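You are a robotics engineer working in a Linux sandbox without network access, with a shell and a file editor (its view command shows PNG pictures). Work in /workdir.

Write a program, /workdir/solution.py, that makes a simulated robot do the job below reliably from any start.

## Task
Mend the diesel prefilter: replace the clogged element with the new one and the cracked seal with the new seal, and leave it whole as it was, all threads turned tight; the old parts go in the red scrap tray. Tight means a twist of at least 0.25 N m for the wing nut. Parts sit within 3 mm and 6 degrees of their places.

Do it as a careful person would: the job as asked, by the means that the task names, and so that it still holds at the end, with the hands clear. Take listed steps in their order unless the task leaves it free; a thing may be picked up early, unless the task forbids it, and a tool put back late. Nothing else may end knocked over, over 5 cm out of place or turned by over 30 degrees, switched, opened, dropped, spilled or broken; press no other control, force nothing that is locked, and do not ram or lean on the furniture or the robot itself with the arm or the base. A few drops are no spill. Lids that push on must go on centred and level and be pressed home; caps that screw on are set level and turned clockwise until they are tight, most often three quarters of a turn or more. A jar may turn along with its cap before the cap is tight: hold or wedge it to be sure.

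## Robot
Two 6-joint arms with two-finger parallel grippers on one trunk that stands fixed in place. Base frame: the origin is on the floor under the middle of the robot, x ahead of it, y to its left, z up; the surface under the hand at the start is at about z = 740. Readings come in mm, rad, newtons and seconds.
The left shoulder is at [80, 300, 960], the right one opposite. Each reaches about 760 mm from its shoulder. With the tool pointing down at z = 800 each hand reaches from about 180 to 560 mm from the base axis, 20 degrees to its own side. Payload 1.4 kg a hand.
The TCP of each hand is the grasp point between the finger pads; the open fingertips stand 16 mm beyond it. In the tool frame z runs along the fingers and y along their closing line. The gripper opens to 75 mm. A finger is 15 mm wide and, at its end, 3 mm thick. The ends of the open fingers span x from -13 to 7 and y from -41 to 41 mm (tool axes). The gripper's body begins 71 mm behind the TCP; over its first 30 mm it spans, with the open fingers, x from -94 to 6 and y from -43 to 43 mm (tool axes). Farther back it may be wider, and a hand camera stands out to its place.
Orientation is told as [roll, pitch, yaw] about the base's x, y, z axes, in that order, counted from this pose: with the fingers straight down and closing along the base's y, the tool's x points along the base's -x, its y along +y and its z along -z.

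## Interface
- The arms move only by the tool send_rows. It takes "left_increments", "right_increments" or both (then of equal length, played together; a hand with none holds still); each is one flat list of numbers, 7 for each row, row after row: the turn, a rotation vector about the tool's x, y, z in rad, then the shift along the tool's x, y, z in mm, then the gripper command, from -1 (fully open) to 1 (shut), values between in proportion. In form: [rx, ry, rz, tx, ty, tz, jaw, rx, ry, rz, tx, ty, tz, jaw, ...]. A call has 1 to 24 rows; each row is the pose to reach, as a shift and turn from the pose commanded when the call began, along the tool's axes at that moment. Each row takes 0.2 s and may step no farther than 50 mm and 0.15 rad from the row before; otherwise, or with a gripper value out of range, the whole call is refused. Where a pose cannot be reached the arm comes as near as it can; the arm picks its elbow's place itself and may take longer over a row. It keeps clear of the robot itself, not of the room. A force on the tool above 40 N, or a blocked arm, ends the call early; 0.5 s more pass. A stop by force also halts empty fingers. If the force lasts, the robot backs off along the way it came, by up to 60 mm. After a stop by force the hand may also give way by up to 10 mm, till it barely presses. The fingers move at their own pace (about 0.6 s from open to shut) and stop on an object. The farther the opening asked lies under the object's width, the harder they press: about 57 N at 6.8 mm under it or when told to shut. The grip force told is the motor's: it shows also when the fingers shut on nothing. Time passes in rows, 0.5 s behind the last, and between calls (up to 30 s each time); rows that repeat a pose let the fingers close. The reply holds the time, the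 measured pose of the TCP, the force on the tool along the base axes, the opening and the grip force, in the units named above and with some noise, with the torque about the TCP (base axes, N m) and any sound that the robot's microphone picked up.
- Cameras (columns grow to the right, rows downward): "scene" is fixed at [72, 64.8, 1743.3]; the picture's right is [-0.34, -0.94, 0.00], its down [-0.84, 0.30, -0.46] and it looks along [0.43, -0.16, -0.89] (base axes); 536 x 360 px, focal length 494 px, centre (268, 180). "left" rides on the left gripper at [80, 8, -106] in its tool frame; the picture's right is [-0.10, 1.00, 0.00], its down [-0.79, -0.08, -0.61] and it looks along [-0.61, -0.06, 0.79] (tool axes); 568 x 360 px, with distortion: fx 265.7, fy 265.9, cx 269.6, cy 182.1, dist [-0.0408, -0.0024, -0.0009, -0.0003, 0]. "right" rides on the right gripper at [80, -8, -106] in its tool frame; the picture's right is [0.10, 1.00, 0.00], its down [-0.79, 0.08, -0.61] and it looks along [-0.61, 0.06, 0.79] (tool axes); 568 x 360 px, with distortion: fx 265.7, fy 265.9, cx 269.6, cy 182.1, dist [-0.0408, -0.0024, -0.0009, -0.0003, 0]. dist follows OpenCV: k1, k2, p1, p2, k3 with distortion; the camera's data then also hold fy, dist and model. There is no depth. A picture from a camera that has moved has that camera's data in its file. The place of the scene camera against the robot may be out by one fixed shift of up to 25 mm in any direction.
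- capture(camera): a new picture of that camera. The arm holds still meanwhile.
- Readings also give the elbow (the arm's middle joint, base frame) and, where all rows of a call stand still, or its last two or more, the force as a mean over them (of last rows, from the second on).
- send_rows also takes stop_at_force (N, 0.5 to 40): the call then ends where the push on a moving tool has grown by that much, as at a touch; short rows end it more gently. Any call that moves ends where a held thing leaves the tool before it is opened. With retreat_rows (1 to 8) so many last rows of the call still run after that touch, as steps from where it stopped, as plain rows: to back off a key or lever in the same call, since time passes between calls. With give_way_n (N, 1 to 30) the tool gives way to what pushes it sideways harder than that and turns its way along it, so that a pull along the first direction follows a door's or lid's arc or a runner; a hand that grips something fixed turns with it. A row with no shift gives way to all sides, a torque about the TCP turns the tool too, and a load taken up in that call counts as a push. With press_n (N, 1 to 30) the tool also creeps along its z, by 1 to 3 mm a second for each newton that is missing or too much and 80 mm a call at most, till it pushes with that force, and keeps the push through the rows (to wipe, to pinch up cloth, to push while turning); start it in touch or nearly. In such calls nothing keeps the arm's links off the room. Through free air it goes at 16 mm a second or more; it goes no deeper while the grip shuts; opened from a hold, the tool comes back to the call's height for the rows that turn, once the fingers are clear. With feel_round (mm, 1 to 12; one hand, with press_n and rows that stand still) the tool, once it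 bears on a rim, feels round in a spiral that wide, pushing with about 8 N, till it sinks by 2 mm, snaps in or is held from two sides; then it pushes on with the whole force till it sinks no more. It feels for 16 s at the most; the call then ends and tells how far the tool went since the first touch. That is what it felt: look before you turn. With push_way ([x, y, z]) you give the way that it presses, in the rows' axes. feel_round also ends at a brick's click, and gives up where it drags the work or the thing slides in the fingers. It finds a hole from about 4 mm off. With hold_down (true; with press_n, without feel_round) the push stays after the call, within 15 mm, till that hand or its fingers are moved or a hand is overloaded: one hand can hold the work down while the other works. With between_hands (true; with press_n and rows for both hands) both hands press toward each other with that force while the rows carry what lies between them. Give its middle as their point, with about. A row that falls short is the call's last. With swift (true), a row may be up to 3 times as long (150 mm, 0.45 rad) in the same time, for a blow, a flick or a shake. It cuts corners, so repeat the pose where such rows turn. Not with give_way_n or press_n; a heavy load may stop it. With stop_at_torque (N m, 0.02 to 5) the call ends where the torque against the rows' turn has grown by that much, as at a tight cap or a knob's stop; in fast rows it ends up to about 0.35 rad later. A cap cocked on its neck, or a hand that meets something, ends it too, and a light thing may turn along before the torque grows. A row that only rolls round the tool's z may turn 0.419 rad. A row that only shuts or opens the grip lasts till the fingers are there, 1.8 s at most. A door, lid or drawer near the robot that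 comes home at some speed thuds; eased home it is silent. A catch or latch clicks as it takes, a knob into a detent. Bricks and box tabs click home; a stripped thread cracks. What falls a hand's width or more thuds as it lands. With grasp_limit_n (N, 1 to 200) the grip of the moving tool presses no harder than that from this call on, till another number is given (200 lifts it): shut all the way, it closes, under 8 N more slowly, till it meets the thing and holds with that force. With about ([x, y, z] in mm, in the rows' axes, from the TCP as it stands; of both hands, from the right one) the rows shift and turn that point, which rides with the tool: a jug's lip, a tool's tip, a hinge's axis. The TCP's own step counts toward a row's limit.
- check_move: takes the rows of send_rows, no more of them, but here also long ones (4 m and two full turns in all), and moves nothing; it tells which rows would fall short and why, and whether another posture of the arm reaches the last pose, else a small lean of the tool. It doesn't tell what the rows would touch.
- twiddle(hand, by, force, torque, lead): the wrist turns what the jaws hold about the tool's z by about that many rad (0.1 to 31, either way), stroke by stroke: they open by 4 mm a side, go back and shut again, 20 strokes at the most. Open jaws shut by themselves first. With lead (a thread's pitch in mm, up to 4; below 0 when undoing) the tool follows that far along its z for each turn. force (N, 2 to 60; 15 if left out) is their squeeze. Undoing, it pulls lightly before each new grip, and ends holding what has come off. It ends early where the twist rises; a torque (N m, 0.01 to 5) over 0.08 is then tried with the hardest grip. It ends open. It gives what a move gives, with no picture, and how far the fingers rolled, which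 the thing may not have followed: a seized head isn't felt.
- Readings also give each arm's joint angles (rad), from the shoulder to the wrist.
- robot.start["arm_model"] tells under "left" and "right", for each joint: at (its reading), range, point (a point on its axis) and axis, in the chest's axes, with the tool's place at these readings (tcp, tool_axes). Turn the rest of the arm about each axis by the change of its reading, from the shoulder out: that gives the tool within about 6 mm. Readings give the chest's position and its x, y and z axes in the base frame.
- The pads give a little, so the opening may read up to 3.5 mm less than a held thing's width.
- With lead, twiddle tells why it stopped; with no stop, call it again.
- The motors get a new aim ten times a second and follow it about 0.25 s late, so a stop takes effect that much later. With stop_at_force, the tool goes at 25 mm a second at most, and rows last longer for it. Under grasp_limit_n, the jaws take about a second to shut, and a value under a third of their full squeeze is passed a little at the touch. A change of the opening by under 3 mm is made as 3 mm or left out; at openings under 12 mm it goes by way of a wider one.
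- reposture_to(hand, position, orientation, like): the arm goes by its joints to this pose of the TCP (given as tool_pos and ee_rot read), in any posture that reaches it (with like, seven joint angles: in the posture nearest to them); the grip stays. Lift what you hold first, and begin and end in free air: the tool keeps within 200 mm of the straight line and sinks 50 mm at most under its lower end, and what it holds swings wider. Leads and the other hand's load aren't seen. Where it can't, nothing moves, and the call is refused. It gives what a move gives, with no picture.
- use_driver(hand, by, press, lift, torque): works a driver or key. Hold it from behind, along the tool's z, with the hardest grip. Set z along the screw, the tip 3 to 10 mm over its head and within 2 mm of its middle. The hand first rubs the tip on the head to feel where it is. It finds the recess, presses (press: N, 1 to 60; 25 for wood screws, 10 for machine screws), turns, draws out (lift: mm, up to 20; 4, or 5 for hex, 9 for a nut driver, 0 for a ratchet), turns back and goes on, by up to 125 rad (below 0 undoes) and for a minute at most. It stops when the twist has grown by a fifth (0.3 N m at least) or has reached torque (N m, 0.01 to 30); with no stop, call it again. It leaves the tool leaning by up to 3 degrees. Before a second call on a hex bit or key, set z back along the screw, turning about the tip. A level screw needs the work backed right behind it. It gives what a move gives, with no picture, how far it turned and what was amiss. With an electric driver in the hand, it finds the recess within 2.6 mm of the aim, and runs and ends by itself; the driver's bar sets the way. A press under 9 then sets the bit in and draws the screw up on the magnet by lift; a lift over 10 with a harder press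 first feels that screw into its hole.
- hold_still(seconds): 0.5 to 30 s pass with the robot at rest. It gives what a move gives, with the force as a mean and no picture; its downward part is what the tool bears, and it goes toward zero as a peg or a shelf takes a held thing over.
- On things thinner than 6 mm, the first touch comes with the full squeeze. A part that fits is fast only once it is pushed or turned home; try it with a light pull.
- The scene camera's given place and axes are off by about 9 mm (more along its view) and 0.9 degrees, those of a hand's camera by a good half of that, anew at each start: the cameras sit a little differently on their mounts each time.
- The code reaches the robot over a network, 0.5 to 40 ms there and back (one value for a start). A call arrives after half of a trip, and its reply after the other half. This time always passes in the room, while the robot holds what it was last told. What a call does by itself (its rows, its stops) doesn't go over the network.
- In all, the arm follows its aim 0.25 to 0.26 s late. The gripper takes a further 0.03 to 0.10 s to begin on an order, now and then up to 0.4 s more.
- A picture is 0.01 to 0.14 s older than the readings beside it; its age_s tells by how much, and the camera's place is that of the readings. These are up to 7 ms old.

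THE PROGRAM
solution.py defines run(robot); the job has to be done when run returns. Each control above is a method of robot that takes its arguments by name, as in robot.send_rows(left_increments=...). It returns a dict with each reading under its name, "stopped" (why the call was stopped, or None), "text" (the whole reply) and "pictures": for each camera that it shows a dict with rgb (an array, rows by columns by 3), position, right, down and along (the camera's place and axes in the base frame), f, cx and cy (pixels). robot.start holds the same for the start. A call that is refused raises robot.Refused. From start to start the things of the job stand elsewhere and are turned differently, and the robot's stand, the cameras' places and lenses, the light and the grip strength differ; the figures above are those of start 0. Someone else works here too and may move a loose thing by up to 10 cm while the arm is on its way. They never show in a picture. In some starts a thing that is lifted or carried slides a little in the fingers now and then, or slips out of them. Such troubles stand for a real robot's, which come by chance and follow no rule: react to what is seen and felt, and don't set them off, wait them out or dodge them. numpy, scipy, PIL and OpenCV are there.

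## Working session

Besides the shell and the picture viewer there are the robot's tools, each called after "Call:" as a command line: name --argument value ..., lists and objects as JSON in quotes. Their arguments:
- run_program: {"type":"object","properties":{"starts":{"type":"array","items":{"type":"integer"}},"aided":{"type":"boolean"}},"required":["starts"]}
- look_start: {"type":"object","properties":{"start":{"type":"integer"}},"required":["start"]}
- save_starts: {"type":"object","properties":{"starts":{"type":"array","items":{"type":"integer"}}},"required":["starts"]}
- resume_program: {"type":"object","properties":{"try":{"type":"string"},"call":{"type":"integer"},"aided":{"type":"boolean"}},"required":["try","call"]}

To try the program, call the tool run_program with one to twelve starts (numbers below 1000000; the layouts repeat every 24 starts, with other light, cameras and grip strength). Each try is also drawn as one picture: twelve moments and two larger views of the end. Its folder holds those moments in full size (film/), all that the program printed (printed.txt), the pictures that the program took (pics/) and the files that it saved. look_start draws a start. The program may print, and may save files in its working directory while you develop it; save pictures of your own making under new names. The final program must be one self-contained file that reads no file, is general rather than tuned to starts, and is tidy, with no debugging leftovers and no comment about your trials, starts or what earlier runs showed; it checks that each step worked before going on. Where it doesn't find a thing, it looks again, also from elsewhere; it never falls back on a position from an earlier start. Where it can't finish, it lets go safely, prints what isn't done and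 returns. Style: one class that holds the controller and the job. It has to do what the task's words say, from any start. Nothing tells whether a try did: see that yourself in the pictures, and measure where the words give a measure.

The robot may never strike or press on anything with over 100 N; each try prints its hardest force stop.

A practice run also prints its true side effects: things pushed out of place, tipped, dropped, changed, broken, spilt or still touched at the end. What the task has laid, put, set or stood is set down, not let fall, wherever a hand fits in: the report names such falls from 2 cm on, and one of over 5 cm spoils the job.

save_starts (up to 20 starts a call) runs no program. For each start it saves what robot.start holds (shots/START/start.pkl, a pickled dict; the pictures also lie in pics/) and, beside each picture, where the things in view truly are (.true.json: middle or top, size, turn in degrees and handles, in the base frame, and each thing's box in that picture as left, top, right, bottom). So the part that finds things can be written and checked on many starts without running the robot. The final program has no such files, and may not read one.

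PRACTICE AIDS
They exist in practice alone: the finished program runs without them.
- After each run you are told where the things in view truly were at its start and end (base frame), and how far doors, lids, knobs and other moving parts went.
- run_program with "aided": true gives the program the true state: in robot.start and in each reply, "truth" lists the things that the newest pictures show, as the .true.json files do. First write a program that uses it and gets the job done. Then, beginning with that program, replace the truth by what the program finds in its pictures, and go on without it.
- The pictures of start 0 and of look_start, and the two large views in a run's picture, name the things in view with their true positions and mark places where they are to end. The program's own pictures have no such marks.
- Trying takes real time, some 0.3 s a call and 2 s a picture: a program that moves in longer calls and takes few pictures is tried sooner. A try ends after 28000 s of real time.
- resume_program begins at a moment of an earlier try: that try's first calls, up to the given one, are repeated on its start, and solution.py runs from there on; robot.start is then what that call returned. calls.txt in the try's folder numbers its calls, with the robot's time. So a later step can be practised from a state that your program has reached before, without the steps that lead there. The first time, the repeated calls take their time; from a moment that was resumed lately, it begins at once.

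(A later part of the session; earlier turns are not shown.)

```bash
    def forward(arm, joints):
        """The tool's pose at these joint angles, for a faultless arm."""
        pitches = np.cumsum(joints[..., 1:4], -1)
        out = arm.links[0] + np.sin(pitches) @ arm.links[1:]
        up = np.cos(pitches) @ arm.links[1:]
        return (frame(np.multiply.outer(joints[..., 0], Z), arm.shoulder)
                @ frame(np.multiply.outer(pitches[..., 2], Y), np.stack([out, 0 * out, up], -1))
                @ turned(X, joints[..., 4]) @ turned(Z, joints[..., 5]) @ shifted(-arm.wrist))

    @staticmethod
    def inverse(arm, pose):
        """Joint angles for a pose, and the angle left to the nearest limit (negative: no reach)."""
        wrist = carry(pose, arm.wrist)[..., 0, :] - arm.shoulder
        swing = bearing(wrist)
        local = turned(Z, -swing) @ pose
        pitch = np.arctan2(local[..., 0, 2], local[..., 2, 2]) % (2 * np.pi)
        inset, upper, fore, hand = arm.links
        out = np.hypot(wrist[..., 0], wrist[..., 1]) - inset - hand * np.sin(pitch)
        up = wrist[..., 2] - hand * np.cos(pitch)
        stretch = (out ** 2 + up ** 2 - upper ** 2 - fore ** 2) / (2 * upper * fore)
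        elbow = np.arccos(np.clip(stretch, -1, 1))
        lift = np.arctan2(out, up) - np.arctan2(fore * np.sin(elbow), upper + fore * np.cos(elbow))
        joints = np.stack([swing, lift, elbow, pitch - lift - elbow,
                           -np.arcsin(np.clip(local[..., 1, 2], -1, 1)),
                           np.arctan2(local[..., 1, 0], local[..., 1, 1])], -1)
        if arm.limits is None:
            return joints, None
        room = np.minimum(joints - arm.limits[0], arm.limits[1] - joints).min(-1)
        return joints, np.minimum(room, elbow - 0.3)

    @staticmethod
    def joint_errors(errors, joints, play):
        """How far the joints truly stand from their readings: offset, sag and play."""
        upper, fore, hand = np.moveaxis(np.sin(np.cumsum(joints[..., 1:4], -1)), -1, 0)
        weight = np.stack([0 * hand, 0.55 * upper + 0.4 * fore + 0.1 * hand, fore + 0.3 * hand,
                           hand, np.sin(joints[..., 4]), 0 * hand], -1)
        return errors[OFFSETS] + errors[SAG] * weight + errors[PLAY] * play

    @staticmethod
    def stand(arm, errors):
        return shifted(arm.shoulder) @ step(errors[STAND]) @ shifted(-arm.shoulder)

    def true_pose(self, arm, errors, joints, play):
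        true_joints = joints + self.joint_errors(errors, joints, play)
        return self.stand(arm, errors) @ self.forward(arm, true_joints)

    def tool(self, arm):
        """Where the tool truly is."""
        return self.true_pose(arm, arm.errors, arm.joints + arm.slack, arm.play)

    def solve(self, arm, pose):
        """The joint readings at which the tool truly has this pose, and the room to the limits."""
        true_joints, room = self.inverse(arm, np.linalg.inv(self.stand(arm, arm.errors)) @ pose)
        joints = true_joints
        for _ in range(2):
            joints = true_joints - self.joint_errors(arm.errors, joints, arm.play)
        joints = joints - arm.slack
        spare = np.minimum(joints - arm.limits[0], arm.limits[1] - joints).min(-1)
        return joints, np.minimum(np.minimum(spare, joints[..., 2] - 0.3), room)

    # ------------------------------------------------------------ moving

    def note(self, reply):
        """Take in a reply's readings."""
        self.reading = reply
        for arm in self.arms:
            joints = self.inverse(arm, self.read_pose(arm))[0]
            self.track(arm, joints)

    @staticmethod
    def track(arm, joints):
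        """Follow on which side each joint's play is taken up."""
        moved = joints - arm.joints
        arm.play = np.clip(arm.play + moved / 0.004, -1, 1)
        arm.slack = arm.slack * np.exp(-np.abs(moved).max() / 0.5)
        arm.joints = joints

    def send(self, arm, path, widths=None, **options):
        """Play a path of joint angles, one row each. Returns why it was stopped, or None."""
        poses = self.forward(arm, np.asarray(path))
        widths = np.full(len(poses), arm.width) if widths is None else np.asarray(widths, float)
        for first in range(0, len(poses), 24):
            part = slice(first, first + 24)
            rows = gap(arm.aim, poses[part])
            rows = np.c_[rows[:, 3:], rows[:, :3], np.clip(1 - 2 * widths[part] / OPEN, -1, 1)]
            reply = self.robot.send_rows(**{f"{arm.name}_increments": rows.ravel().tolist()},
                                         **options)
            arm.aim, arm.width = poses[part][-1], widths[part][-1]
            adrift = reply["stopped"] or "press_n" in options or "give_way_n" in options
            if not adrift and np.abs(path[part][-1] - arm.joints).max() > 0.05:
                self.reading = reply
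                lag = self.inverse(arm, self.read_pose(arm))[0] - path[part][-1]
                for joints in path[part]:
                    self.track(arm, joints + lag)
            self.note(reply)
            if adrift:
                arm.aim = self.read_pose(arm)
            if reply["stopped"]:
                return reply["stopped"]
        return None

    def aimed_joints(self, arm):
        return self.inverse(arm, arm.aim)[0]

    def aimed_tool(self, arm):
        """Where the tool would truly be if it followed its command exactly."""
        return self.true_pose(arm, arm.errors, self.aimed_joints(arm) + arm.slack, arm.play)

    def paced(self, arm, corners, pace):
        """Rows along a path of joint angles, none longer than the pace."""
        corners = np.vstack([self.aimed_joints(arm), corners])
        fine = np.vstack([corners[:1]] + [np.linspace(a, b, 13)[1:]
                                          for a, b in zip(corners, corners[1:])])
        poses = self.forward(arm, fine)
        steps = np.linalg.norm(gap(poses[:-1], poses[1:]).reshape(-1, 2, 3), axis=2)
        time = np.r_[0, np.cumsum((steps / (pace, 0.135)).max(1) + 1e-9)]
        moments = np.linspace(0, time[-1], int(np.ceil(time[-1])) + 1)[1:]
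        return np.transpose([np.interp(moments, time, column) for column in fine.T])

    def glide(self, arm, goal, pace=20.0, rest=0, **options):
        """Move the tool in a straight line."""
        start = self.aimed_tool(arm)
        poses = start @ step(np.outer(np.linspace(0, 1, 9)[1:], gap(start, goal)))
        path = self.paced(arm, self.solve(arm, poses)[0], pace)
        return self.send(arm, np.vstack([path] + [path[-1:]] * rest), **options)

    def settle(self, arm, goal, tolerance, point=(0, 0, 0), tries=8):
        """Nudge the free arm against its friction until a point on the tool is at its goal."""
        for attempt in range(tries + 1):
            tool = self.tool(arm)
            miss = (carry(goal, point) - carry(tool, point))[0] * (1, 1, 0.4)
            if np.linalg.norm(miss) < tolerance and np.linalg.norm(gap(tool, goal)[3:]) < 0.015:
                return True
            if attempt < tries:
                change = self.solve(arm, goal)[0] - arm.joints
                arm.aim = self.read_pose(arm)
                self.send(arm, self.paced(arm, arm.joints + change, 20))
                arm.aim = self.read_pose(arm)
        return False

    def jaws(self, arm, width, rows=2, **options):
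        """Open or shut the fingers where the hand stands. Returns the opening reached."""
        self.send(arm, np.tile(self.aimed_joints(arm), (rows, 1)), [width] * rows, **options)
        return float(self.read(arm, "opening"))

EOF
cat > 40_vision.py <<'EOF'
    # ------------------------------------------------------------ seeing

    def look(self, arm):
        """A picture of this arm's camera, its colours set by the wood of the bench."""
        picture = self.robot.capture(camera=arm.name)["pictures"][arm.name]
        image = cv2.GaussianBlur(np.asarray(picture["rgb"], np.float32), (0, 0), 0.6)
        red, blue = self.tints(image)
        wood = (red > 0.12) & (red < 0.5) & (blue < -0.2) & (blue > -0.7) & (image[..., 0] > 60)
        if wood.mean() > 0.05:
            arm.gain = np.float32([163, 125, 86]) / np.median(image[wood], axis=0)
        view = SimpleNamespace(arm=arm, lens=picture, image=image * arm.gain, colours=None,
                               joints=arm.joints, play=arm.play, slack=arm.slack,
                               opening=float(self.read(arm, "opening")))
        view.clear = self.clear_of_fingers(view)
        return view

    @staticmethod
    def tints(image):
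        logs = np.log(image + 10)
        return logs[..., 0] - logs[..., 1], logs[..., 2] - logs[..., 1]

    def colours(self, view):
        """For each colour and pixel: 1 where it is that colour, -1 where not, 0 where unknown."""
        if view.colours is None:
            red, blue = self.tints(view.image)
            light = view.image.mean(2)
            grey = (0.24 - np.hypot(red - 0.02, blue + 0.02)) / 0.06
            wood = np.minimum((1 - np.hypot((red - 0.29) / 0.2, (blue + 0.38) / 0.2)) / 0.25,
                              (light - 55) / 15)
            maps = np.clip([
                wood, grey, np.minimum(grey, (light - 125) / 25), (62 - light) / 15,
                np.minimum(red - 0.58, blue + 0.38) / 0.1,
                np.minimum((blue - 0.25) / 0.1, (light - 42) / 10),
                np.minimum(-0.15 - red, -0.15 - blue) / 0.1,
                np.minimum(-0.6 - blue, 0.7 - red) / 0.08, -wood], -1, 1)
            maps = np.array([cv2.GaussianBlur(layer, (0, 0), 1.0) for layer in maps])
            view.colours = np.pad(maps * view.clear, ((0, 0), (1, 1), (1, 1)))
        return view.colours

    def view_tool(self, view):
        return self.true_pose(view.arm, view.arm.errors, view.joints + view.slack, view.play)

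    def camera(self, view):
        return self.view_tool(view) @ view.arm.mount @ step(view.arm.errors[MOUNT])

    @staticmethod
    def project(view, points):
        """Pixels of points given in the camera's axes."""
        lens = view.lens
        depth = np.maximum(points[..., 2], 0.6 * np.hypot(points[..., 0], points[..., 1]) + 1e-6)
        x, y = points[..., 0] / depth, points[..., 1] / depth
        k1, k2, p1, p2, k3 = lens["dist"]
        square = x * x + y * y
        scale = 1 + square * (k1 + square * (k2 + square * k3))
        column = lens["f"] * (x * scale + 2 * p1 * x * y + p2 * (square + 2 * x * x))
        row = lens["fy"] * (y * scale + 2 * p2 * x * y + p1 * (square + 2 * y * y))
        return np.stack([column + lens["cx"] - 0.5, row + lens["cy"] - 0.5], -1)

    def clear_of_fingers(self, view):
        """The pixels that the gripper leaves free."""
        to_camera = np.linalg.inv(view.arm.mount @ step(view.arm.errors[MOUNT]))
        finger = np.r_[[(7, 31, -73), (7, 25, -55)], FINGER_OUTLINE, [(-90, 2, -71)]]
        outlines = [(finger + Y * view.opening / 2) * (1, side, 1) for side in (1, -1)]
        outlines.append([(7, -62, -69), (7, 62, -69), (7, 62, -130), (7, -62, -130)])
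        covered = np.zeros(view.image.shape[:2], np.uint8)
        for outline in outlines:
            pixels = self.project(view, carry(to_camera, outline))
            cv2.fillPoly(covered, [np.round(pixels).astype(np.int32)], 1)
        covered[[0, -1]] = covered[:, [0, -1]] = 1
        return cv2.dilate(covered, np.ones((7, 7), np.uint8)) == 0

    def in_sight(self, view, points, but=()):
        """Which points the camera sees past the fingers and past the known things."""
        camera = self.camera(view)
        pixels = self.project(view, carry(np.linalg.inv(camera), points))
        pixels = np.clip(np.round(pixels), 0, np.array(view.clear.shape[::-1]) - 1).astype(int)
        seen = view.clear[pixels[:, 1], pixels[:, 0]]
        things = dict(self.things)
        if view.arm.load:
            things[view.arm.load] = self.view_tool(view) @ view.arm.hold
        for name, pose in things.items():
            if name not in but:
                local = carry(np.linalg.inv(pose), np.r_[points, [camera[:3, 3]]])
                for solid in SHAPES[name].solids:
                    seen &= ~behind(local[:-1], local[-1], solid, 1.5) | self.touches(local[:-1], solid)
                    seen &= ~behind(local[:-1], local[-1], solid, -0.7)
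        return seen

    @staticmethod
    def touches(points, solid):
        x, y, radius, foot, top = solid
        return ((np.hypot(points[:, 0] - x, points[:, 1] - y) < radius + 2)
                & (points[:, 2] > foot - 2) & (points[:, 2] < top + 2))

    def visible_edges(self, view, name, pose):
        """A thing's edges that this view can show, in the thing's axes."""
        eye = carry(np.linalg.inv(pose), self.camera(view)[:3, 3])[0]
        edges = SHAPES[name].edges(eye)
        seen = self.in_sight(view, carry(pose, edges[:, :3]), but=[name])
        for solid in SHAPES[name].solids:
            seen &= ~behind(edges[:, :3], eye, solid, -0.7)
        return edges[seen]

    def trace(self, view, relative, edges, reach):
        """Search across each edge. Returns the pixels found, their normals, and which count."""
        pixels = self.project(view, carry(relative, edges[:, :3]))
        along = unit(self.project(view, carry(relative, edges[:, :3] + 0.1 * edges[:, 3:6]))
                     - pixels)
        normals = along[:, ::-1] * (-1, 1)
        offsets = np.arange(-reach - 1, reach + 1.01, 0.25)
        across = pixels[:, None] + offsets[:, None] * normals[:, None]
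        profile = sum(cv2.remap(view.image, np.float32(across + k * along[:, None]), None,
                                cv2.INTER_LINEAR, borderMode=cv2.BORDER_REPLICATE)
                      for k in (-1, 0, 1)) / 3
        slope, offsets = (profile[:, 6:] - profile[:, :-6]) / 1.5, offsets[3:-3]
        strength = np.where(edges[:, 6:].any(1)[:, None], (slope * edges[:, None, 6:]).sum(2),
                            np.linalg.norm(slope, axis=2) / np.sqrt(3))
        before, at, after = strength[:, :-2], strength[:, 1:-1], strength[:, 2:]
        merit = at * (at >= before) * (at >= after) * np.exp(-0.5 * (offsets[1:-1] / reach) ** 2)
        best = np.arange(len(edges)), merit.argmax(1)
        fine = (before - after)[best] / (2 * (before - 2 * at + after)[best] - 1e-9)
        found = offsets[1:-1][best[1]] + 0.25 * np.clip(fine, -1, 1)
        return pixels + found[:, None] * normals, normals, merit[best] > 3

    def align(self, views, edges_of, expected, doubt, start=None, reaches=(5, 3, 2, 1.5)):
        """Fit a pose to the edges in the views, given where it is expected and how surely.

        Returns the pose, the share and number of edges that match, and what the pictures
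        alone tell: an information matrix and their pull away from the fitted pose.
        """
        pose, prior = expected if start is None else start, np.linalg.inv(doubt)
        for reach in reaches:
            misses, slopes, found = [np.zeros(0)], [np.zeros((0, 6))], [np.zeros(0, bool)]
            for view in views:
                edges = edges_of(view, pose)
                if len(edges):
                    relative = np.linalg.inv(self.camera(view)) @ pose
                    pixels, normals, good = self.trace(view, relative, edges, reach)
                    trials = relative @ step(np.r_[np.zeros((1, 6)), 1e-4 * np.eye(6)])
                    miss = ((self.project(view, carry(trials, edges[:, :3])) - pixels)
                            * normals).sum(2)
                    misses.append(miss[0])
                    slopes.append((miss[1:] - miss[0]).T / 1e-4)
                    found.append(good)
            miss, slope, found = map(np.concatenate, (misses, slopes, found))
            change, back = np.zeros(6), gap(pose, expected)
            for scale in np.geomspace(reach, reach / 4, 6):
                weight = 1.5 * found / (1 + ((miss + slope @ change) / scale) ** 2)
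                information = slope.T @ (slope * weight[:, None])
                change = np.linalg.solve(information + prior,
                                         prior @ back - slope.T @ (weight * miss))
            pose, miss = pose @ step(change), miss + slope @ change
        matched = found & (np.abs(miss) < 0.9)
        return SimpleNamespace(pose=pose, share=matched.sum() / max(len(miss), 1),
                               count=matched.sum(), information=information,
                               pull=-slope.T @ (weight * miss))

    def likeness(self, views, patches, poses):
        """How well the colours in the views suit each pose, from -1 to 1."""
        total = np.zeros(len(poses))
        for view, first in product(views, range(0, len(poses), 4000)):
            relative = np.linalg.inv(self.camera(view)) @ poses[first:first + 4000]
            points = carry(relative, patches[:, :3])
            normals = patches[:, 3:6] @ np.swapaxes(relative[:, :3, :3], 1, 2)
            maps = self.colours(view)
            pixels = np.clip(self.project(view, points) + 1.5, 0,
                             np.array(maps.shape[:0:-1]) - 1).astype(int)
            weights = patches[:, 7] * ((normals * points).sum(2) <= 0)
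            values = maps[patches[:, 6].astype(int), pixels[..., 1], pixels[..., 0]]
            total[first:first + 4000] += (values * weights).sum(1) / weights.sum(1)
        return total / len(views)

    def home_in(self, views, patches, pose, doubt):
        """The pose near this one that suits the colours best, by narrowing random trials."""
        mean, cloud, prior = np.zeros(6), doubt, np.linalg.inv(doubt)
        for _ in range(7):
            trials = mean + self.random.normal(size=(600, 6)) @ np.linalg.cholesky(cloud).T
            trials[0] = mean
            merit = (self.likeness(views, patches, pose @ step(trials))
                     - 0.004 * ((trials @ prior) * trials).sum(1))
            best = trials[np.argsort(-merit)[:30]]
            mean, cloud = best[:10].mean(0), np.cov(best.T) + 0.002 * doubt
        return pose @ step(mean)

    # ------------------------------------------------------------ calibrating

    def sight_fingers(self, view):
        """Measure from the open fingers how the camera sits on the hand."""
        arm, tool, edges = view.arm, self.view_tool(view), finger_edges(view.opening)
        swings = gap(np.eye(4), arm.mount @ step(np.diag(ERROR_SIZES[MOUNT]))
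                     @ np.linalg.inv(arm.mount))
        starts = [(0, 0, 0)] if arm.finger_sightings else product((-1.2, 0, 1.2), repeat=3)
        fits = [self.align([view], lambda *_: edges, tool, swings.T @ swings,
                           tool @ step(np.array(start) @ swings[:3]), (12, 7, 4, 2, 1.5))
                for start in starts]
        fit = max(fits, key=lambda fit: fit.share)
        if fit.share > 0.7:
            arm.finger_sightings.append(self.sighting(view, fit, spread(0.1, 0.001)))
            self.calibrate(arm)
            view.clear = self.clear_of_fingers(view)

    def sighting(self, view, fit, slack):
        """What a fit tells about the arm: a pose seen from the camera, and its weight."""
        doubt = np.linalg.inv(fit.information + np.linalg.inv(spread(30, 0.3)))
        seen = np.linalg.inv(self.camera(view)) @ fit.pose
        return SimpleNamespace(joints=view.joints, play=view.play, seen=seen,
                               bias=doubt @ fit.pull,
                               weight=np.linalg.inv(np.linalg.cholesky(doubt + slack)))

    def head_miss(self, arm, errors, joints, play, seen):
        """How far from its place the head appears with these errors."""
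        camera = self.true_pose(arm, errors, joints, play) @ arm.mount @ step(errors[MOUNT])
        return gap(self.things["head"], camera @ seen)

    def calibrate(self, arm):
        """Estimate the arm's errors from all sightings of the head and of the fingers."""
        def stacked(sightings, field):
            return np.array([getattr(sighting, field) for sighting in sightings])

        def misses(errors):
            rows = [gap(np.eye(4), arm.mount @ step(errors[MOUNT]) @ sighting.seen)
                    for sighting in arm.finger_sightings]
            if arm.sightings:
                rows += list(self.head_miss(arm, errors, *(
                    stacked(arm.sightings, field) for field in ("joints", "play", "seen"))))
            return np.einsum("nij,nj->ni", weights, rows + biases)

        everything = arm.finger_sightings + arm.sightings
        weights, biases = stacked(everything, "weight"), stacked(everything, "bias")
        for attempt in range(3):
            miss = misses(arm.errors)
            trust = np.repeat(1 / (1 + (miss ** 2).sum(1) / 20 * (attempt > 0)), 6)
            slope = np.transpose([(misses(arm.errors + 1e-3 * nudge) - miss).ravel() / 1e-3
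                                  for nudge in np.diag(ERROR_SIZES)])
            doubt = np.linalg.inv(slope.T @ (slope * trust[:, None]) + np.eye(30))
            pull = slope.T @ (trust * miss.ravel()) + (arm.errors - USUAL_ERRORS) / ERROR_SIZES
            arm.errors = arm.errors - ERROR_SIZES * (doubt @ pull)
        arm.doubt = doubt * np.outer(ERROR_SIZES, ERROR_SIZES)

    def sight_head(self, view, stack=("head",)):
        """Fix the camera's place by the filter's head, and by parts that sit centred on it."""
        arm, head = view.arm, self.things["head"]

        def edges_of(view, pose):
            known = dict(self.things)
            moved = pose @ np.linalg.inv(head)
            self.things = {name: moved @ place for name, place in known.items()}
            edges = [self.visible_edges(view, name, self.things[name])
                     + SEATS.get(name, 0) * np.eye(9)[2] for name in stack]
            self.things = known
            return np.concatenate(edges)

        seen = np.linalg.inv(self.camera(view)) @ head
        joints = view.joints + view.slack
        by_errors = np.transpose([self.head_miss(arm, arm.errors + nudge, joints, view.play, seen)
                                  for nudge in 1e-5 * np.eye(30)]) / 1e-5
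        by_slack = self.head_miss(arm, arm.errors, joints + np.diag(JOINT_SLACK), view.play, seen).T
        doubt = by_errors @ arm.doubt @ by_errors.T + 6 * by_slack @ by_slack.T + spread(0.3, 0.001)
        start = head
        if np.trace(doubt[:3, :3]) > 4 ** 2:
            patches = np.concatenate([SHAPES[name].patches + SEATS.get(name, 0) * np.eye(8)[2]
                                      for name in stack])
            start = self.home_in([view], patches, head, doubt)
        fit = self.align([view], edges_of, head, doubt, start, (7, 5, 3, 2, 1.5))
        if fit.share < 0.6 or fit.count < 45:
            return False
        sighting = self.sighting(view, fit, by_slack @ by_slack.T)
        arm.sightings.append(sighting)
        self.calibrate(arm)
        miss = self.head_miss(arm, arm.errors, view.joints, view.play, sighting.seen)
        miss = sighting.weight.T @ sighting.weight @ (miss + sighting.bias)
        view.slack = -JOINT_SLACK * (by_slack.T @ miss)
        if view.joints is arm.joints:
            arm.slack = view.slack
        return True

    def find_head(self, view):
        """Search a view for the whole filter. Returns its likeness and pose."""
        patches = np.concatenate([SHAPES[name].patches + SEATS.get(name, 0) * np.eye(8)[2]
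                                  for name in ("head", "bowl", "nut")])
        ports = patches[np.isin(patches[:, 6], (BLUE, RED))][::4]
        places = grid(np.arange(180, 680, 7), np.arange(-520, 520, 7), [BENCH])
        poses = (shifted(places)[:, None] @ turned(Z, np.arange(30) * np.pi / 15)).reshape(-1, 4, 4)
        poses = poses[np.argsort(-self.likeness([view], ports * (1, 1, 1, 0, 0, 0, 1, 1), poses))[:12000]]
        merit = self.likeness([view], patches, poses)
        pose = self.home_in([view], patches, poses[merit.argmax()], spread(8, (0.05, 0.05, 0.1)))
        return self.likeness([view], patches, pose[None])[0], pose

    def seat(self, name):
        return self.things["head"] @ shifted(SEATS[name] * Z)

EOF
sed -i 's/width=OPEN, load=None, hold=None)/gain=np.ones(3, np.float32), width=OPEN, load=None, hold=None)/' 30_class.py
cat > ../dev/rec.py <<'EOF'

# ---- development only
import pickle, time, copy, traceback, os
np.set_printoptions(precision=2, suppress=True, linewidth=170)
class Rec:
    def __init__(s, robot):
        s.r = robot; s.start = robot.start; s.Refused = robot.Refused; s.log = [('start', {}, robot.start)]; s.n = 0; s.truth = {}; s.job = None; s.states = {}
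        s.take(robot.start)
    def take(s, o):
        for t in o.get('truth') or []: s.truth[t['name']] = t
    def __getattr__(s, name):
        def f(**k):
            if s.job is not None: s.states[s.n] = snapshot(s.job)
            o = getattr(s.r, name)(**k); s.n += 1; s.log.append((name, k, o)); s.take(o); return o
        return f
    def save(s):
        s.states[s.n] = snapshot(s.job)
        pickle.dump(dict(log=s.log, states=s.states, n=s.n), open('log.pkl', 'wb'))
def snapshot(job):
    d = {k: copy.copy(v) for k, v in vars(job).items() if k not in ('robot', 'reading', 'arms', 'random')}
    d['arms'] = [SimpleNamespace(**{k: copy.copy(v) if isinstance(v, (list, dict)) else v for k, v in vars(a).items()}) for a in job.arms]
    d['reading'] = job.reading; d['random'] = copy.deepcopy(job.random)
    return d
def restore(state, robot, cls=None):
    job = object.__new__(cls or PrefilterMender); vars(job).update(copy.deepcopy(state)); job.robot = robot; return job
def begin(robot, run=None, call=None, cls=None):
    rec = Rec(robot)
    if run:
        job = restore(pickle.load(open(f'/workdir/runs/{run}/log.pkl', 'rb'))['states'][call], rec, cls); rec.n = call
    else: job = (cls or PrefilterMender)(rec)
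    rec.job = job
    return job
def show(job, arm, tag=''):
    l = job.reading; h = arm.name; T = job.tool(arm); rel = T[:3, 3] - (job.things['head'][:3, 3] if 'head' in job.things else 0)
    extra = {k: v for k, v in l.items() if not k.startswith(('left_', 'right_', 'chest', 'left joints', 'right joints')) and k not in ('text', 'truth', 'pictures', 'clock', 'stopped', 'arm_model')}
    lag = job.aimed_tool(arm)[:3, 3] - T[:3, 3]
    print(job.robot.n, tag, f"t={l['clock']}", 'rel', rel.round(1), 'lag', lag.round(1), 'hd %.0f' % np.degrees(bearing(T[:3, 1]) - np.pi / 2), 'F', l[h + '_force'], 'Tz', l[h + '_wrist_torque'][2], 'open', l[h + '_opening'], l[h + '_finger_force'], l['stopped'] or '', extra or '')
def tr(job, *names):
    for n in names:
        t = job.robot.truth.get(n)
        if t: print('     ', n, t['centre'], 'yaw', t['yaw'], 'tilt', t['tilt'], t['foot_top_z'], t['size'])
EOF
cat > ../dev/x1.py <<'EOF'
def setup(job, arms=None, n=6):
    views = []
    for arm in job.arms:
        job.glide(arm, shifted(Z * 50) @ job.tool(arm), 35)
        job.send(arm, job.paced(arm, job.solve(arm, tool_pose([300, arm.side * 190, 1060], -arm.side * 0.75, 0.3))[0], 40)); job.jaws(arm, OPEN, 1)
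        v = job.look(arm); t = time.time(); job.sight_fingers(v); t1 = time.time(); m, pose = job.find_head(v); views.append((m, pose, v))
        print(arm.name, 'fingers', len(arm.finger_sightings), arm.errors[MOUNT][:3], 'head %.2f' % m, pose[:3, 3], 'times %.1f %.1f' % (t1 - t, time.time() - t1))
    m, pose, _ = max(views, key=lambda x: x[0])
    job.things['head'] = frame(Z * bearing(pose[:3, 0]), [*pose[:2, 3], BENCH])
    for k in ('bowl', 'nut'): job.things[k] = job.seat(k)
    for m, _, v in views: print(job.sight_head(v, ('head', 'bowl')))
    for arm in job.arms: job.send(arm, job.paced(arm, job.solve(arm, tool_pose([270, arm.side * 440, 1000], arm.side * .3, 0.2))[0], 45))
    H = job.things['head'][:3, 3]
    for arm in arms or job.arms:
        az = bearing(H - arm.shoulder)
        for yaw, tilt, back, up in [(0, .4, 50, 260), (0, .75, 100, 200), (1.0, .35, 30, 230), (1.6, 0, -10, 200), (0, .15, 0, 200), (-1.0, .35, 30, 230), (-1.6, 0, -10, 200)][:n + 1]:
            for extra in np.arange(0, .8, .1):
                T = shifted(H + 80 * Z) @ turned(Z, az) @ turned(Y, -extra) @ turned(Z, yaw) @ tool_pose([-back, 0, up - 80 + 60 * extra], 0, tilt)
                q, room = job.solve(arm, T)
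                if room > .1: break
            job.send(arm, job.paced(arm, q, 40)); job.jaws(arm, OPEN, 1)
            v = job.look(arm); before = job.tool(arm); t = time.time(); job.sight_fingers(v); ok = job.sight_head(v, ('head', 'bowl'))
            print(arm.name, yaw, 'extra %.1f' % extra, ok, len(arm.finger_sightings), 'jump', job.tool(arm)[:3, 3] - before[:3, 3], np.degrees(gap(before, job.tool(arm))[3:]), 'slack', np.degrees(arm.slack), '%.2fs' % (time.time() - t))
        print((arm.errors / ERROR_SIZES).reshape(5, 6))
        job.send(arm, job.paced(arm, job.solve(arm, [tool_pose(H + [-80, arm.side * 60, 260], az, .3), tool_pose([270, arm.side * 440, 1000], arm.side * .3, 0.2)])[0], 45))
EOF
cat > ../dev/e4.py <<'EOF'
def run(robot):
    job = begin(robot)
    try:
        setup(job); print('calls', job.robot.n)
        R, L = job.arms; H = job.things['head'][:3, 3]
        job.send(L, job.paced(L, job.solve(L, tool_pose(H + [-50, 75, 195], -1.0, 0.7))[0], 40))
        T = job.things['head'] @ tool_pose([0, 0, 205], 0, 0)
        job.send(R, job.paced(R, job.solve(R, [shifted([-50, -50, 20]) @ T, T])[0], 40)); show(job, R); print(job.solve(R, T))
        print(job.settle(R, T, .5)); show(job, R)
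        print(job.sight_head(job.look(R), ('head', 'bowl'))); show(job, R)
        job.look(L)
    finally: job.robot.save()
EOF
cat > ../dev/mk <<'EOF'
#!/bin/bash
cd /workdir; cat src/[1-8]*.py dev/rec.py $(for f in "$@"; do echo dev/$f; done) > solution.py; python3 -m py_compile solution.py
EOF
chmod +x ../dev/mk; ../dev/mk x1.py e4.py; cd ..; python3 -c "
from solution import *
st=pickle.load(open('shots/1/start.pkl','rb'))
j=PrefilterMender(SimpleNamespace(start=st))
for a in j.arms: print(a.links,a.wrist,a.limits,a.joints, gap(j.forward(a,a.joints),a.aim))
"
```

```text
[ 20.   264.05 252.22  74.05] [ -43.92   -0.05 -166.29] [[-2.58 -1.54 -0.21 -1.3  -1.54 -2.06]
 [ 3.02  2.06  2.81  1.78  1.54  2.06]] [ 0.    0.47  1.39  1.28  0.01 -0.  ] [ 0. -0.  0.  0. -0.  0.]
[ 20.   264.04 252.25  73.91] [ -44.01    0.07 -166.36] [[-3.02 -1.54 -0.21 -1.3  -1.54 -2.06]
 [ 2.58  2.06  2.81  1.78  1.54  2.06]] [-0.    0.47  1.39  1.28 -0.01  0.  ] [ 0.  0.  0.  0. -0.  0.]
```

Call:
run_program --starts '[16]' --aided true

```text
start 16: the program ran to its end; ended at 77 s after 66 calls; force stops 0; side effects: none; picture: runs/006_start16/film.png
truly, at the start (base frame, mm): new seal middle [362.0, -267.0, 755.0], turned -73.0 degrees; new element middle [391.0, -376.0, 770.0], turned 51.0 degrees; element collar middle [400.0, -100.0, 872.0], turned -90.0 degrees; filter bowl middle [400.0, -100.0, 842.0], turned -90.0 degrees; wing nut middle [400.0, -100.0, 899.0], turned -90.0 degrees; clogged element middle [400.0, -100.0, 833.0], turned -90.0 degrees; cracked seal middle [400.0, -100.0, 793.0], turned -90.0 degrees; scrap top [400.0, 170.0, 744.0], turned -90.0 degrees; seal rest middle [362.0, -267.0, 746.0], turned -73.0 degrees; red scrap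 tray middle [400.0, 170.0, 755.0], turned -90.0 degrees; leaflet middle [626.0, 26.0, 873.0], turned -86.0 degrees
truly, at the end (base frame, mm): new seal middle [362.0, -267.0, 755.0], turned -73.0 degrees; new element middle [391.0, -376.0, 770.0], turned 51.0 degrees; element collar middle [400.0, -100.0, 872.0], turned -90.0 degrees; filter bowl middle [400.0, -100.0, 842.0], turned -90.0 degrees; wing nut middle [400.0, -100.0, 899.0], turned -90.0 degrees; clogged element middle [400.0, -100.0, 833.0], turned -90.0 degrees; cracked seal middle [400.0, -100.0, 793.0], turned -90.0 degrees; scrap top [400.0, 170.0, 744.0], turned -90.0 degrees; seal rest middle [362.0, -267.0, 746.0], turned -73.0 degrees; red scrap tray middle [400.0, 170.0, 755.0], turned -90.0 degrees; leaflet middle [626.0, 26.0, 873.0], turned -86.0 degrees
head 0.10 [424.76 231.09 738.54] times 0.2 0.3
True
True
right 0 extra 0.0 True 2 jump [ 0.93 -1.3  -1.43] [0.08 0.17 0.01] slack [-0.  0.  0. -0.  0. -0.] 0.15s
right 0 extra 0.0 True 3 jump [-0.93  0.17 -1.54] [0.12 0.19 0.06] slack [ 0.    0.    0.01  0.01 -0.   -0.  ] 0.15s
right 1.0 extra 0.0 True 4 jump [ 0.93 -0.9  -0.42] [0.06 0.01 0.05] slack [-0.04  0.   -0.   -0.01  0.01  0.  ] 0.13s
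right 1.6 extra 0.0 True 5 jump [ 1.07 -0.26  1.09] [0.12 0.12 0.13] slack [-0.05 -0.01 -0.02 -0.02  0.03  0.01] 0.13s
right 0 extra 0.0 True 6 jump [-0.47 -0.12 -0.49] [-0.01  0.13 -0.03] slack [0.   0.01 0.02 0.02 0.   0.  ] 0.14s
right -1.0 extra 0.0 True 7 jump [-0.13  0.36 -0.12] [-0.03  0.01 -0.07] slack [ 0.03  0.    0.   -0.01 -0.   -0.01] 0.15s
right -1.6 extra 0.0 True 8 jump [-0.58  0.4   0.07] [-0.05  0.09 -0.04] slack [ 0.05 -0.01 -0.   -0.01 -0.03  0.  ] 0.17s
[[-0.19  0.28 -0.22 -0.27  0.6  -0.44]
 [ 0.    0.52  0.4   0.7  -0.73  0.  ]
 [-2.01 -0.25 -0.12 -0.31 -0.96 -0.28]
 [-0.16  0.39  0.18  0.44  0.54 -0.61]
 [-0.57  1.15 -0.02 -0.04 -0.89 -0.26]]
left 0 extra 0.0 True 2 jump [-4.18  0.28 -9.67] [-0.13  0.35  0.05] slack [ 0.  0.  0.  0. -0.  0.] 0.14s
left 0 extra 0.0 True 3 jump [-0.87  3.04 -1.71] [-0.11  0.25 -0.05] slack [ 0.05  0.    0.01  0.01 -0.03 -0.  ] 0.15s
left 1.0 extra 0.2 True 4 jump [-0.36 -0.49  0.04] [0.08 0.16 0.11] slack [-0.01 -0.   -0.   -0.    0.01  0.  ] 0.12s
left 1.6 extra 0.2 True 5 jump [ 0.23 -0.38  0.36] [-0.05 -0.25 -0.13] slack [-0.01 -0.   -0.01 -0.02 -0.04 -0.  ] 0.14s
left 0 extra 0.2 True 6 jump [ 0.55  0.54 -0.5 ] [-0.06  0.03 -0.05] slack [ 0.05  0.02  0.01  0.   -0.03  0.01] 0.15s
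left -1.0 extra 0.1 True 7 jump [0.86 0.35 0.05] [-0.02 -0.07 -0.07] slack [ 0.05 -0.   -0.   -0.    0.01 -0.  ] 0.16s
left -1.6 extra 0.2 True 8 jump [1.21 0.62 0.42] [ 0.01  0.04 -0.18] slack [ 0.12 -0.01 -0.01  0.01 -0.03 -0.  ] 0.17s
[[-0.16  0.08 -0.18 -0.9   1.05  0.29]
 [ 0.    0.59  0.2   0.69 -0.64  0.  ]
 [-1.91  0.02  0.08  0.03 -0.84 -0.15]
 [ 0.07 -1.55  0.59  0.95 -1.28 -0.35]
 [-0.04  1.2  -0.05  0.3  -0.76 -0.22]]
calls 54
56  t=70.4 rel [ -1.7  -3.1 204.7] lag [2.3 2.  0.4] hd -2 F [-10.8, -5.0, -3.0] Tz -0.02 open 75.0 0.0  
(array([ 0.47,  0.67,  0.83,  1.65, -0.03,  0.49]), np.float64(0.12127237580607897))
False
64  t=76.4 rel [ -1.2  -0.1 203.9] lag [0. 0. 0.] hd -1 F [1.8, 1.5, 1.0] Tz -0.02 open 75.0 0.1  
True
65  t=76.4 rel [ -1.7   0.7 203.7] lag [0. 0. 0.] hd -1 F [1.8, 1.5, 1.0] Tz -0.02 open 75.0 0.1
```

```bash
cd /workdir && ls -la . src dev runs
```

```text
.:
total 84
drwxr-xr-x  9 agent agent  4096 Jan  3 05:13 .
drwxr-xr-x 22 root  root   4096 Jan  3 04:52 ..
drwxr-xr-x  2 agent agent  4096 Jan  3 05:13 __pycache__
drwxr-xr-x  2 agent agent  4096 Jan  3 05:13 dev
drwxr-xr-x  2 agent agent  4096 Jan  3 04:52 pics
drwxr-xr-x  7 agent agent  4096 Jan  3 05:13 runs
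drwxr-xr-x 26 agent agent  4096 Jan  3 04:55 shots
-rw-r--r--  1 agent agent 41008 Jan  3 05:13 solution.py
drwxr-xr-x  2 agent agent  4096 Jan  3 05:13 src
drwxr-xr-x  3 agent agent  4096 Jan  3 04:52 start0

dev:
total 180
drwxr-xr-x 2 agent agent  4096 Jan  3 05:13 .
drwxr-xr-x 9 agent agent  4096 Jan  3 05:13 ..
-rw-r--r-- 1 agent agent  1168 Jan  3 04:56 e1.py
-rw-r--r-- 1 agent agent   950 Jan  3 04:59 e2.py
-rw-r--r-- 1 agent agent  1019 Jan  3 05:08 e3.py
-rw-r--r-- 1 agent agent   612 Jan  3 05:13 e4.py
-rw-r--r-- 1 agent agent   856 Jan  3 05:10 finger.pkl
-rw-r--r-- 1 agent agent  1515 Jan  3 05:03 fitkin.py
-rw-r--r-- 1 agent agent  1801 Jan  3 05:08 fitkin2.py
-rw-r--r-- 1 agent agent  6451 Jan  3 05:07 geo.py
-rw-r--r-- 1 agent agent  1578 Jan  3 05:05 geo1.py
-rw-r--r-- 1 agent agent  1745 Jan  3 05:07 geo2.py
-rw-r--r-- 1 agent agent  2550 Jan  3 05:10 geo3.py
-rw-r--r-- 1 agent agent  1805 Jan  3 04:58 kin.py
-rw-r--r-- 1 agent agent  1514 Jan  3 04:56 lib0.py
-rw-r--r-- 1 agent agent  2222 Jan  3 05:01 lib1.py
-rwxr-xr-x 1 agent agent   142 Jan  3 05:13 mk
-rw-r--r-- 1 agent agent  1243 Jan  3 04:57 mont.py
-rw-r--r-- 1 agent agent   816 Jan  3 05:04 ortho.py
-rw-r--r-- 1 agent agent  2470 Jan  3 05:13 rec.py
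-rw-r--r-- 1 agent agent  4152 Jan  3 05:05 sfm.py
-rw-r--r-- 1 agent agent 31692 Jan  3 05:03 sfm_004_start1.pkl
-rw-r--r-- 1 agent agent 31692 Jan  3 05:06 sfm_004_start1f.pkl
-rw-r--r-- 1 agent agent  5792 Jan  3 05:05 true4.pkl
-rw-r--r-- 1 agent agent  5792 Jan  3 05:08 true4b.pkl
-rw-r--r-- 1 agent agent  2003 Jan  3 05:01 vis0.py
-rw-r--r-- 1 agent agent  2215 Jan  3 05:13 x1.py

runs:
total 28
drwxr-xr-x 7 agent agent 4096 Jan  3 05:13 .
drwxr-xr-x 9 agent agent 4096 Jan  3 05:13 ..
drwxr-xr-x 4 agent agent 4096 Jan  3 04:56 003_start0
drwxr-xr-x 4 agent agent 4096 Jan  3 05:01 004_start1
drwxr-xr-x 4 agent agent 4096 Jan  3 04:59 004_start23
drwxr-xr-x 4 agent agent 4096 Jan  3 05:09 005_start1
drwxr-xr-x 4 agent agent 4096 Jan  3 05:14 006_start16

src:
total 52
drwxr-xr-x 2 agent agent  4096 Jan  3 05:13 .
drwxr-xr-x 9 agent agent  4096 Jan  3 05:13 ..
-rw-r--r-- 1 agent agent  2877 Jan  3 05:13 10_head.py
-rw-r--r-- 1 agent agent  4003 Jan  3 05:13 20_shapes.py
-rw-r--r-- 1 agent agent  1594 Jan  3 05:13 25_parts.py
-rw-r--r-- 1 agent agent 10716 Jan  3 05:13 30_class.py
-rw-r--r-- 1 agent agent 16521 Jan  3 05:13 40_vision.py
```

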